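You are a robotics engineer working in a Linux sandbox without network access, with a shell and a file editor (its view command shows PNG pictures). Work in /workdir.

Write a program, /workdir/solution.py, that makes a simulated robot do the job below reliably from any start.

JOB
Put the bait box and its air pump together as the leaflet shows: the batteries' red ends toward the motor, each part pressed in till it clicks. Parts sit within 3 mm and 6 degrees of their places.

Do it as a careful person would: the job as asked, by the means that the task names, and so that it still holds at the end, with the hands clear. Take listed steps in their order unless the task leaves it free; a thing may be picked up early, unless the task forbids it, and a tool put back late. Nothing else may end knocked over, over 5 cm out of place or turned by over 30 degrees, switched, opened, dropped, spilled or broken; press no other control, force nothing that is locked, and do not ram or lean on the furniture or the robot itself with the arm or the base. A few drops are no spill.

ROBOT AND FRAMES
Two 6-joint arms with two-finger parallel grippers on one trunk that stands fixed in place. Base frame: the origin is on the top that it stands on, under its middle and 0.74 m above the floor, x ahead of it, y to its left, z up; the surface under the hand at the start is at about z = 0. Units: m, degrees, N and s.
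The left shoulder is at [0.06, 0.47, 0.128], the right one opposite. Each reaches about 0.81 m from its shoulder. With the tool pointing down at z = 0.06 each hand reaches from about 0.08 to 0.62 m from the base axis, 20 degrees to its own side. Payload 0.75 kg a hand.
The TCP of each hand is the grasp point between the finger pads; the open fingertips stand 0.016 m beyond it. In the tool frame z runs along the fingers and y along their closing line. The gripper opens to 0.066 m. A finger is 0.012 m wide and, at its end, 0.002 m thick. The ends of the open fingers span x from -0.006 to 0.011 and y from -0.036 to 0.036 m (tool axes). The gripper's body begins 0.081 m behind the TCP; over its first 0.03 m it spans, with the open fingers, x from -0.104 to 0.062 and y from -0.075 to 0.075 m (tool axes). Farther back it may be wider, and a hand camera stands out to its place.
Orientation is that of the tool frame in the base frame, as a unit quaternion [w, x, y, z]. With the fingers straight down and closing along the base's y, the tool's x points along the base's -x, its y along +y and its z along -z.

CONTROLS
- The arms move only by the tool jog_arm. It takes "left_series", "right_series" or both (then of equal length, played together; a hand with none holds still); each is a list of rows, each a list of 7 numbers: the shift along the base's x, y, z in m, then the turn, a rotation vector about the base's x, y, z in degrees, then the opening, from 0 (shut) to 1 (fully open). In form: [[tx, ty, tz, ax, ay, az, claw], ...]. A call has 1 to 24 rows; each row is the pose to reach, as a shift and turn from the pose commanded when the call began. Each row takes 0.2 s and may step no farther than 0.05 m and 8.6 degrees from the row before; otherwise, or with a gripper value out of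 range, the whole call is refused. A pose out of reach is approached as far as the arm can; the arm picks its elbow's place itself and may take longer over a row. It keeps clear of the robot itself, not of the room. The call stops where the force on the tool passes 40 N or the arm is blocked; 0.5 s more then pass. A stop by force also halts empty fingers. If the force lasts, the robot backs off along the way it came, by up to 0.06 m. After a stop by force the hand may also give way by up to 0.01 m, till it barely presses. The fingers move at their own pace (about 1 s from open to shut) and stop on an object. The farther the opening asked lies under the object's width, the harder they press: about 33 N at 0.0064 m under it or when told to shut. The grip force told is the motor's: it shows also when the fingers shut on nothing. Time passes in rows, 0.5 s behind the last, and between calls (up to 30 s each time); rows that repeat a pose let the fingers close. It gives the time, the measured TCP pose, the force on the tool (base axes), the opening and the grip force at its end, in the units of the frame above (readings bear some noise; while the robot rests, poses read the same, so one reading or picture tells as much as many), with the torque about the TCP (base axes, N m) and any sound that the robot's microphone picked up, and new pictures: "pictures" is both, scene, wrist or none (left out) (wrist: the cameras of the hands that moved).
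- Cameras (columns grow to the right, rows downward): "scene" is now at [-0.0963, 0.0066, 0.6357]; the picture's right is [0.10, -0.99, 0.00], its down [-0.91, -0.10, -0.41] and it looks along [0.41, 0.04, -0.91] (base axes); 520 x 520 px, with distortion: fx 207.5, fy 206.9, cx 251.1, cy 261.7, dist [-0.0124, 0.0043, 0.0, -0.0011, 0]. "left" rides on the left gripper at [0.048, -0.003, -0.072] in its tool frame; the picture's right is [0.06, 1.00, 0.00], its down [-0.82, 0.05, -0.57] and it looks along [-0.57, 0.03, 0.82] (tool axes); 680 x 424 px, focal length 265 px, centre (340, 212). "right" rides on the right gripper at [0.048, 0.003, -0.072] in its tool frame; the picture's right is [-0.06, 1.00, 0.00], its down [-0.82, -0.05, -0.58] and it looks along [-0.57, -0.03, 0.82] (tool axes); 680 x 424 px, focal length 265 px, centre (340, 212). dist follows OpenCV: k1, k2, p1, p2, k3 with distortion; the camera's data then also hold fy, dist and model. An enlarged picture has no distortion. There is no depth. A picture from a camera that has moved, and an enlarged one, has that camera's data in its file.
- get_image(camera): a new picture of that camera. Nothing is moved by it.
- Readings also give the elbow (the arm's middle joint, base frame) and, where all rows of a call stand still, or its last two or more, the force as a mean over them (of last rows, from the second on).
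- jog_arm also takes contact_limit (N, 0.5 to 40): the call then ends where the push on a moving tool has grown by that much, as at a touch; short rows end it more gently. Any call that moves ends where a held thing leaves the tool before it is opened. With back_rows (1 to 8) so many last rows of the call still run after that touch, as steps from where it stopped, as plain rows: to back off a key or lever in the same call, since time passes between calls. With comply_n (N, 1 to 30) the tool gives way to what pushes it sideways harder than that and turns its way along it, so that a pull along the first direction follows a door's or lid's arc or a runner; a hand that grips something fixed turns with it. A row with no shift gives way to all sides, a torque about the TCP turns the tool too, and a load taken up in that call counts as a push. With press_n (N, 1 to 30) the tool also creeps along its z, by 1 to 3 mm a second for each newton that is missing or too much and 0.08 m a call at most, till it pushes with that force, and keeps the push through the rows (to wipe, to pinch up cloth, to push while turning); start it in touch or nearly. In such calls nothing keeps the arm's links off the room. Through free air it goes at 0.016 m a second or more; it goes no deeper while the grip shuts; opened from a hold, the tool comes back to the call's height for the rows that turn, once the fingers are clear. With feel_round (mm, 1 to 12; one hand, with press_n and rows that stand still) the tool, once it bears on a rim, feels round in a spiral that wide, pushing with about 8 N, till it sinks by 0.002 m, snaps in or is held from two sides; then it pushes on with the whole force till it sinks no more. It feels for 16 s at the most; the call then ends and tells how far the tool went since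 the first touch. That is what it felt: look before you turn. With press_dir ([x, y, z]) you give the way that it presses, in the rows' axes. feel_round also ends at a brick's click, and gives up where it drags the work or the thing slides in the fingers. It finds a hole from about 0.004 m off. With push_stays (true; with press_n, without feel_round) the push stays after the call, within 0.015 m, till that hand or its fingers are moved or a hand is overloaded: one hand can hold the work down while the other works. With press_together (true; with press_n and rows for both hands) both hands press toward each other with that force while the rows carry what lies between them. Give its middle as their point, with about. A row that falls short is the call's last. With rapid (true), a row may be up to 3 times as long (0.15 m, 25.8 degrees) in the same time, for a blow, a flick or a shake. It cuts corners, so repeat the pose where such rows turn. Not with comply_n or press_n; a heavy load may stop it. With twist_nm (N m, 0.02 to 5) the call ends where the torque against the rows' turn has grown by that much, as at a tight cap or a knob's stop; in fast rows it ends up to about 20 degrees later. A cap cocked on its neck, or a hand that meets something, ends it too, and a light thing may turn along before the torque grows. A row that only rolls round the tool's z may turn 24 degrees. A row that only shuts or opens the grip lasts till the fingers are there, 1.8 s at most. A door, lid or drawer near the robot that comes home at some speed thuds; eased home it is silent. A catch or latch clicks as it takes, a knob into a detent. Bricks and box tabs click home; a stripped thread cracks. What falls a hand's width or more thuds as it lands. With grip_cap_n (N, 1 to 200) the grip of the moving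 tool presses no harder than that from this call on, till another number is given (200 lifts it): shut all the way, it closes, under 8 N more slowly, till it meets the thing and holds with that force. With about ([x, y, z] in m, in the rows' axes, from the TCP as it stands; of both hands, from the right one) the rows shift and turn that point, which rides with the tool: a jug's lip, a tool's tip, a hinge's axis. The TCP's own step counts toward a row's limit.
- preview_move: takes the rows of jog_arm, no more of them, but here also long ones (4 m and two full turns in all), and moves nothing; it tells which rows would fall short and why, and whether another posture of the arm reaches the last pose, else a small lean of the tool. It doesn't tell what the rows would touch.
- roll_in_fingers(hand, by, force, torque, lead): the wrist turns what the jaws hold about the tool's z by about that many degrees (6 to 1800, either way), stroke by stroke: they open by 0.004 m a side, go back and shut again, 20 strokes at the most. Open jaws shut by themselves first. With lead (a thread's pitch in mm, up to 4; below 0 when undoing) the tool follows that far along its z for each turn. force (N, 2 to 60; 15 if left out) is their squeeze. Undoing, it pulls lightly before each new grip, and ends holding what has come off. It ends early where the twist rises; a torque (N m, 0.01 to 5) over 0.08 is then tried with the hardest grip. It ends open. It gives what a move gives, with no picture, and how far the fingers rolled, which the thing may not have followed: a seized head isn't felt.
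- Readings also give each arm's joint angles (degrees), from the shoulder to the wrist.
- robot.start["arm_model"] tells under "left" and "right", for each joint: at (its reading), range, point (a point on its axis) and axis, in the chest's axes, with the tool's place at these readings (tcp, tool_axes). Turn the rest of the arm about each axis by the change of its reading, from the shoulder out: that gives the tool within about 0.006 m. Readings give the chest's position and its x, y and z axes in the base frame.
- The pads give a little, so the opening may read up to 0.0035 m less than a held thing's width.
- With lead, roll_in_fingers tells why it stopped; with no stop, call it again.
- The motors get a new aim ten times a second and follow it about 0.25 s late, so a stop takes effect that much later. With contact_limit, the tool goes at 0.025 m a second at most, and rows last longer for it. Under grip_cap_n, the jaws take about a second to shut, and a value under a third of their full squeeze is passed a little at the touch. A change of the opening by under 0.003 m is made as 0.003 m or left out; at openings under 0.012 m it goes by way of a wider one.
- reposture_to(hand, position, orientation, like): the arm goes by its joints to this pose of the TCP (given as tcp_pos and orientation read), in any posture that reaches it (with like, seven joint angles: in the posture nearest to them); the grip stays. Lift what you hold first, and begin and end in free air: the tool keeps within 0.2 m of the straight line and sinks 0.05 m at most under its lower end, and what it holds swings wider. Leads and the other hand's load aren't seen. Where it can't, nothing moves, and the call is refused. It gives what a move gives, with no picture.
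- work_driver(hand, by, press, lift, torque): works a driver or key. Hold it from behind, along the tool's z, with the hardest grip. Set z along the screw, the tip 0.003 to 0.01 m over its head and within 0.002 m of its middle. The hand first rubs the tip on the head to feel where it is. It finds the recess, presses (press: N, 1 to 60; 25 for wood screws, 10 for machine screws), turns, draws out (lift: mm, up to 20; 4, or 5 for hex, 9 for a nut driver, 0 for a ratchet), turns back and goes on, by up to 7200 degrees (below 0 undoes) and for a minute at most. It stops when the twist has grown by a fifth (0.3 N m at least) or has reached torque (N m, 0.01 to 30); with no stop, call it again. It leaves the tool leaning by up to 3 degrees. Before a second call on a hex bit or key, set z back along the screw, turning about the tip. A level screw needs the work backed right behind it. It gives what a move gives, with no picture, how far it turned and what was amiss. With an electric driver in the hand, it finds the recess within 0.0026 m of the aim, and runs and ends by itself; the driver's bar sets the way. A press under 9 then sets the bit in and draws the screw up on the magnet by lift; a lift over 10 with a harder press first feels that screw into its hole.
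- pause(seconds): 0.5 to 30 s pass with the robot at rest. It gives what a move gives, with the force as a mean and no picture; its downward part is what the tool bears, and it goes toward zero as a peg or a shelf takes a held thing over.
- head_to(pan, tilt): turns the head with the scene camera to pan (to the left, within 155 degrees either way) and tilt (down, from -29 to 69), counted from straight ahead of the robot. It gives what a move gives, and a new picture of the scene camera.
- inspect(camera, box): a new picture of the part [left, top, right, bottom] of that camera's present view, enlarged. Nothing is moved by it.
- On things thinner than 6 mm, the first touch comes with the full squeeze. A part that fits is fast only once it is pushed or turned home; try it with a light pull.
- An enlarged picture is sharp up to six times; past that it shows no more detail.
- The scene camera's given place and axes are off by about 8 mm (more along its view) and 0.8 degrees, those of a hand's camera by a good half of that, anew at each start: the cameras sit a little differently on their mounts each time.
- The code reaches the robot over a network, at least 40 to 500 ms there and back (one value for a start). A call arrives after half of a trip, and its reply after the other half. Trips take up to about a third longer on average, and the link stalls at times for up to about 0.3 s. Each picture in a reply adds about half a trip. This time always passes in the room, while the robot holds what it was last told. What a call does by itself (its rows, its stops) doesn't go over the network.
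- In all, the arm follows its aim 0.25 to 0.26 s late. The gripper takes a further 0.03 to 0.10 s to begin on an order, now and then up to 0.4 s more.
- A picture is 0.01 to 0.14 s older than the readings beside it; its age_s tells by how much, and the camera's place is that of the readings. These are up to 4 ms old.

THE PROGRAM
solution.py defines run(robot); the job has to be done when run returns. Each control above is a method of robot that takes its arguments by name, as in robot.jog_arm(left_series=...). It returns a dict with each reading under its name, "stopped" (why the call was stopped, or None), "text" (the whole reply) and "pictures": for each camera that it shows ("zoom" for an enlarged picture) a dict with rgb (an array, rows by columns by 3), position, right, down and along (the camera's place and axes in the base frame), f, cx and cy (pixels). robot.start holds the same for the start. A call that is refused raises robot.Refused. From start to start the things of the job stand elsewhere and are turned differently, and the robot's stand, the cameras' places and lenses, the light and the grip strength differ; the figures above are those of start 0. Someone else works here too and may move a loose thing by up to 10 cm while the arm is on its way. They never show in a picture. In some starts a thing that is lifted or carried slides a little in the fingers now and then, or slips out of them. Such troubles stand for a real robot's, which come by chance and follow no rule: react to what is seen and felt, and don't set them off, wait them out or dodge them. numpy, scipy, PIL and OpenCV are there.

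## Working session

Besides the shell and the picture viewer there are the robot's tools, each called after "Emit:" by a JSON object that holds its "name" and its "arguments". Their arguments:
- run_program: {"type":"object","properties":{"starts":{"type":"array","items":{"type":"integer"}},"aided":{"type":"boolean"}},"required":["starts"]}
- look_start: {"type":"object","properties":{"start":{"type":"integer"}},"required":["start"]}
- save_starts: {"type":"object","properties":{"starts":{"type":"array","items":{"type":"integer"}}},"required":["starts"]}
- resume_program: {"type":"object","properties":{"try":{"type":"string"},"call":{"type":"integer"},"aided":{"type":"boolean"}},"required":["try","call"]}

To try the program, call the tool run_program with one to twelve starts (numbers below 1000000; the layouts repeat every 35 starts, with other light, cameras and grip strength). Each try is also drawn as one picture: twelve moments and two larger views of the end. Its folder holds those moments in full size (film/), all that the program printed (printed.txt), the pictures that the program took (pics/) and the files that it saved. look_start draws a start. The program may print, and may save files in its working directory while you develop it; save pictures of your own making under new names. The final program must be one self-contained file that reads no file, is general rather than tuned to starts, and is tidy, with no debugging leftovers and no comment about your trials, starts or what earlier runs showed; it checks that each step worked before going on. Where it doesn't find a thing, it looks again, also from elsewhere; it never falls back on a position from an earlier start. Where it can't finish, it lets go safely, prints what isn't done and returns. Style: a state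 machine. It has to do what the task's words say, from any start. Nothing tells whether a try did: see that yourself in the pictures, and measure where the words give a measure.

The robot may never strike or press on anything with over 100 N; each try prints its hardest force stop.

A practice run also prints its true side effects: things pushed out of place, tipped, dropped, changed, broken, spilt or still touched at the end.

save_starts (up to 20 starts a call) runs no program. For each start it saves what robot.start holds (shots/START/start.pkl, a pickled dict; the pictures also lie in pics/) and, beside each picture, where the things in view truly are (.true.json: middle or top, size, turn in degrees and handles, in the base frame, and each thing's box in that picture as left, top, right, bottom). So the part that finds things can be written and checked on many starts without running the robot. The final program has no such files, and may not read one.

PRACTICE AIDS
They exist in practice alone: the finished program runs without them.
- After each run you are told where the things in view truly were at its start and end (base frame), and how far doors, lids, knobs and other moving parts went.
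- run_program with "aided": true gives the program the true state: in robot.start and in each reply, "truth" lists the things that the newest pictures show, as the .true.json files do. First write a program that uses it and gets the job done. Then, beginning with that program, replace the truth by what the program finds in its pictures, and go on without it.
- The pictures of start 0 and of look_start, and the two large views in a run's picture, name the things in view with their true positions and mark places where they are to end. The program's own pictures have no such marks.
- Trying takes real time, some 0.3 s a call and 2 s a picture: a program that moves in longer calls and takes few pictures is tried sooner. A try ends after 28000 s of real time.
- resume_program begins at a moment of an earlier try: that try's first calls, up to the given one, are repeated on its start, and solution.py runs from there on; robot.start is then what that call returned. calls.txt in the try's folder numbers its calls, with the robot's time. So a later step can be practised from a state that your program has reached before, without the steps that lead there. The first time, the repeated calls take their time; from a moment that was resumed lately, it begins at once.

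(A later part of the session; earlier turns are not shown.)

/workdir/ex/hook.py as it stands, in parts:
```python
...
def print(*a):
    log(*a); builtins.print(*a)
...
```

```bash
cd /workdir && ls runs; python3 - <<'E'
import re,glob
for f in sorted(glob.glob('runs/013_start*/log.txt')):
    print(f)
    cur=None
    for l in open(f):
        if l.startswith(('INSERT','PRESS')): cur=l.split()[1] if l.startswith('INS') else 'press'; row=[]
        m=re.match(r'\s+push (\S+) \[\s*(\S+)\s+(\S+)\s+(\S+)',l)
        if m and cur: row.append('%s:%s'%(m[4],m[1][:4]))
        if l.startswith(('  sunk','  pressed')) and cur: print('  ',cur,' '.join(row[-14:]),l.split()[1]); cur=None
        if l.startswith('  left'): print('        ',l.strip())
E
```

```text
001_start0
004_start0
005_start0
006_start0
007_start0
007_start13
007_start20
008_start0
008_start13
009_start0
010_start24
011_start0
011_start10
011_start15
011_start2
012_start13
012_start2
012_start8
013_start0
013_start10
013_start15
013_start2
014_start10
015_start0
015_start1
015_start10
015_start11
015_start2
015_start3
015_start4
015_start5
015_start6
015_start7
015_start8
015_start9
runs/013_start0/log.txt
   lid 10.:0.0 6.3:2.8 4.3:0.1 4.2:0.2 3.4:3.1 2.6:4.9 0.7:6.8 0.6:6.9 0.2:9.8 0.2:12.3 -0.1:15.3 -0.1:17.9 -0.6:21.0 -0.6:None True
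         left [ 0.45  0.26 -0.28 -0.06  0.14 -0.09]
   pump 1.3:2.9 1.:4.8 1.:6.6 0.9:8.8 0.5:10.8 0.5:12.5 0.4:14.7 0.4:16.7 0.4:18.9 0.4:21.0 0.5:23.2 0.7:25.3 0.6:26 1.1:None False
         left [ 0.38  0.01  1.84 -0.25 -0.11 -0.07]
   press 4.3:0.0 2.3:0 1.9:0.1 0.1:2.5 0.1:2.7 -0.:5.8 -0.1:8.6 -0.2:11.4 -1.:14.3 -0.9:None True
   battery 21.8:0.0 20.4:0 18.4:0.8 17.2:0.8 17.2:1.8 17.1:4.3 16.8:6.6 16.1:7 14.7:None False
         left [-2.64 -0.53 15.33  0.39 -8.46  0.44]
   battery 20.3:3.2 16.8:4.8 16.2:2.7 14.2:4.7 9.6:4.7 8.6:1.1 6.3:2.4 5.8:2.0 5.9:4.1 5.:7.1 5.:8.6 3.1:11.4 -0.7:11.5 -1.8:None True
         left [-0.25  0.19 -0.37  0.08 -0.14  0.17]
   cover 11.5:3.8 11.3:6.2 10.8:8.4 10.1:10.3 8.6:11.8 7.3:12.3 6.1:13.3 6.2:14.3 6.2:16.7 6.1:19.2 6.1:21.6 6.1:24.1 6.:26 5.9:None False
         left [-0.14  0.75  7.9   1.02 -7.38  0.23]
   press 1.:3.2 0.9:5.5 0.9:7.7 0.9:10.0 0.9:12.2 0.8:14.5 0.8:16.7 0.8:19.0 0.9:21.3 0.9:23.7 0.9:26.0 0.9:28.2 0.8:30 1.2:None False
   pipe 13.5:0.0 10.:0 6.7:0 5.3:0 3.8:0.9 3.8:1.6 3.7:4.6 3.7:7.4 3.6:10.3 3.5:13.1 3.5:15.9 2.4:18.8 2.6:None True
         left [ 2.58  2.26  3.29  0.65 -1.34 -0.56]
   plug 1.7:4.0 1.6:6.0 1.5:8.0 1.3:9.9 1.3:11.7 1.3:13.7 1.2:15.8 1.2:17.8 1.1:19.8 1.1:21.7 1.:23.8 1.:25.7 0.1:26 0.4:None True
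         left [ 0.11  0.51  1.26  0.94 -0.58  0.22]
runs/013_start10/log.txt
   lid 5.4:0.7 2.9:1.1 1.3:0.4 0.5:0.9 0.4:2.6 0.4:5.2 0.4:7.9 0.4:10.7 0.3:13.4 0.3:16.0 0.2:18.7 0.1:21.3 -0.7:23.9 -0.7:None True
         left [-0.21 -0.36 -0.62  0.44 -0.28  0.07]
   pump 6.8:0.0 5.1:1.1 2.2:1.6 1.3:0.2 0.8:1.9 0.6:4.2 -0.1:7.1 0.1:9.2 -0.1:12.7 -0.4:15.6 -0.4:18.3 -0.4:21.4 -0.8:24.6 -0.7:None True
         left [0.29 0.37 0.25 0.04 0.07 0.23]
   battery 19.1:0 16.2:0 13.3:0 11.5:0 10.2:0.2 7.6:1.2 7.3:0.4 6.8:2.8 6.3:4.8 6.1:6.9 5.1:9.3 4.4:10.6 -2.2:12.5 -2.3:None True
         left [-0.84  0.06 -0.39 -0.09  0.76  0.25]
   battery 15.9:6.7 9.4:6.2 7.3:1.9 7.3:1.8 7.4:3.7 7.4:5.7 7.3:7.5 7.:9.3 5.4:10.9 1.2:11.3 0.4:9.2 0.4:10.4 0.3:12.3 0.4:None True
         left [-0.87  0.01  0.84  0.14 -3.62  0.79]
   cover 12.3:2.3 9.3:2.7 7.7:1.3 6.1:1.9 3.7:2.4 1.8:1.8 1.:1.9 0.5:3.7 0.3:5.8 0.4:8.4 0.4:11.4 0.2:14.2 -0.5:16.7 -0.5:None True
         left [-0.04  0.11 -0.6   0.35 -0.14  0.05]
   pipe 15.:0.0 12.5:2.1 12.1:1.3 12.1:3.9 12.:6.9 12.1:None False
         left [ 1.82  2.88 12.44  2.14 -1.09 -1.11]
   plug 10.1:0.0 7.6:2.5 6.3:1.5 4.3:2.7 2.2:2.7 1.8:2.5 1.6:5.2 1.6:8.2 1.5:11.5 0.8:14.6 0.8:None True
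         left [ 0.12 -0.47  0.49 -1.11 -0.08  0.13]
runs/013_start15/log.txt
   lid 2.3:3.7 2.3:1.8 2.:4.1 1.9:6.1 1.9:8.3 1.9:10.6 1.9:13.0 1.9:15.3 1.9:17.6 1.8:20.0 1.8:22.2 1.8:24.5 0.7:26 0.6:None True
         left [ 0.07 -0.88 -0.39 -0.18 -0.18 -0.  ]
runs/013_start2/log.txt
   lid 7.6:3.4 3.7:4.9 2.3:1.9 1.:2.8 0.7:3.9 -0.1:6.5 -0.2:8.3 -0.2:11.2 -0.2:14.1 -0.3:17.1 -0.3:20.0 -0.2:23.0 -1.4:26 -1.3:None True
         left [ 0.24 -0.58 -0.95  0.6  -0.05 -0.1 ]
   pump 6.4:0.0 5.3:0.6 1.8:1.6 1.1:0 0.7:1.5 0.7:3.3 0.6:5.6 0.4:7.7 0.3:9.8 0.1:11.9 -0.2:14.0 -0.5:15.9 -0.5:None True
         left [ 0.2   0.3   0.73  0.84 -0.02  0.18]
   battery 5.4:8.9 5.4:10.7 5.4:12.5 5.4:14.4 5.4:16.2 5.4:18.1 5.4:20.0 5.2:21.8 5.2:23.5 2.9:25.3 2.9:25.1 1.4:26 1.2:26 1.2:None False
         left [ 0.5   0.4   1.56  0.22 -0.27  0.66]
```

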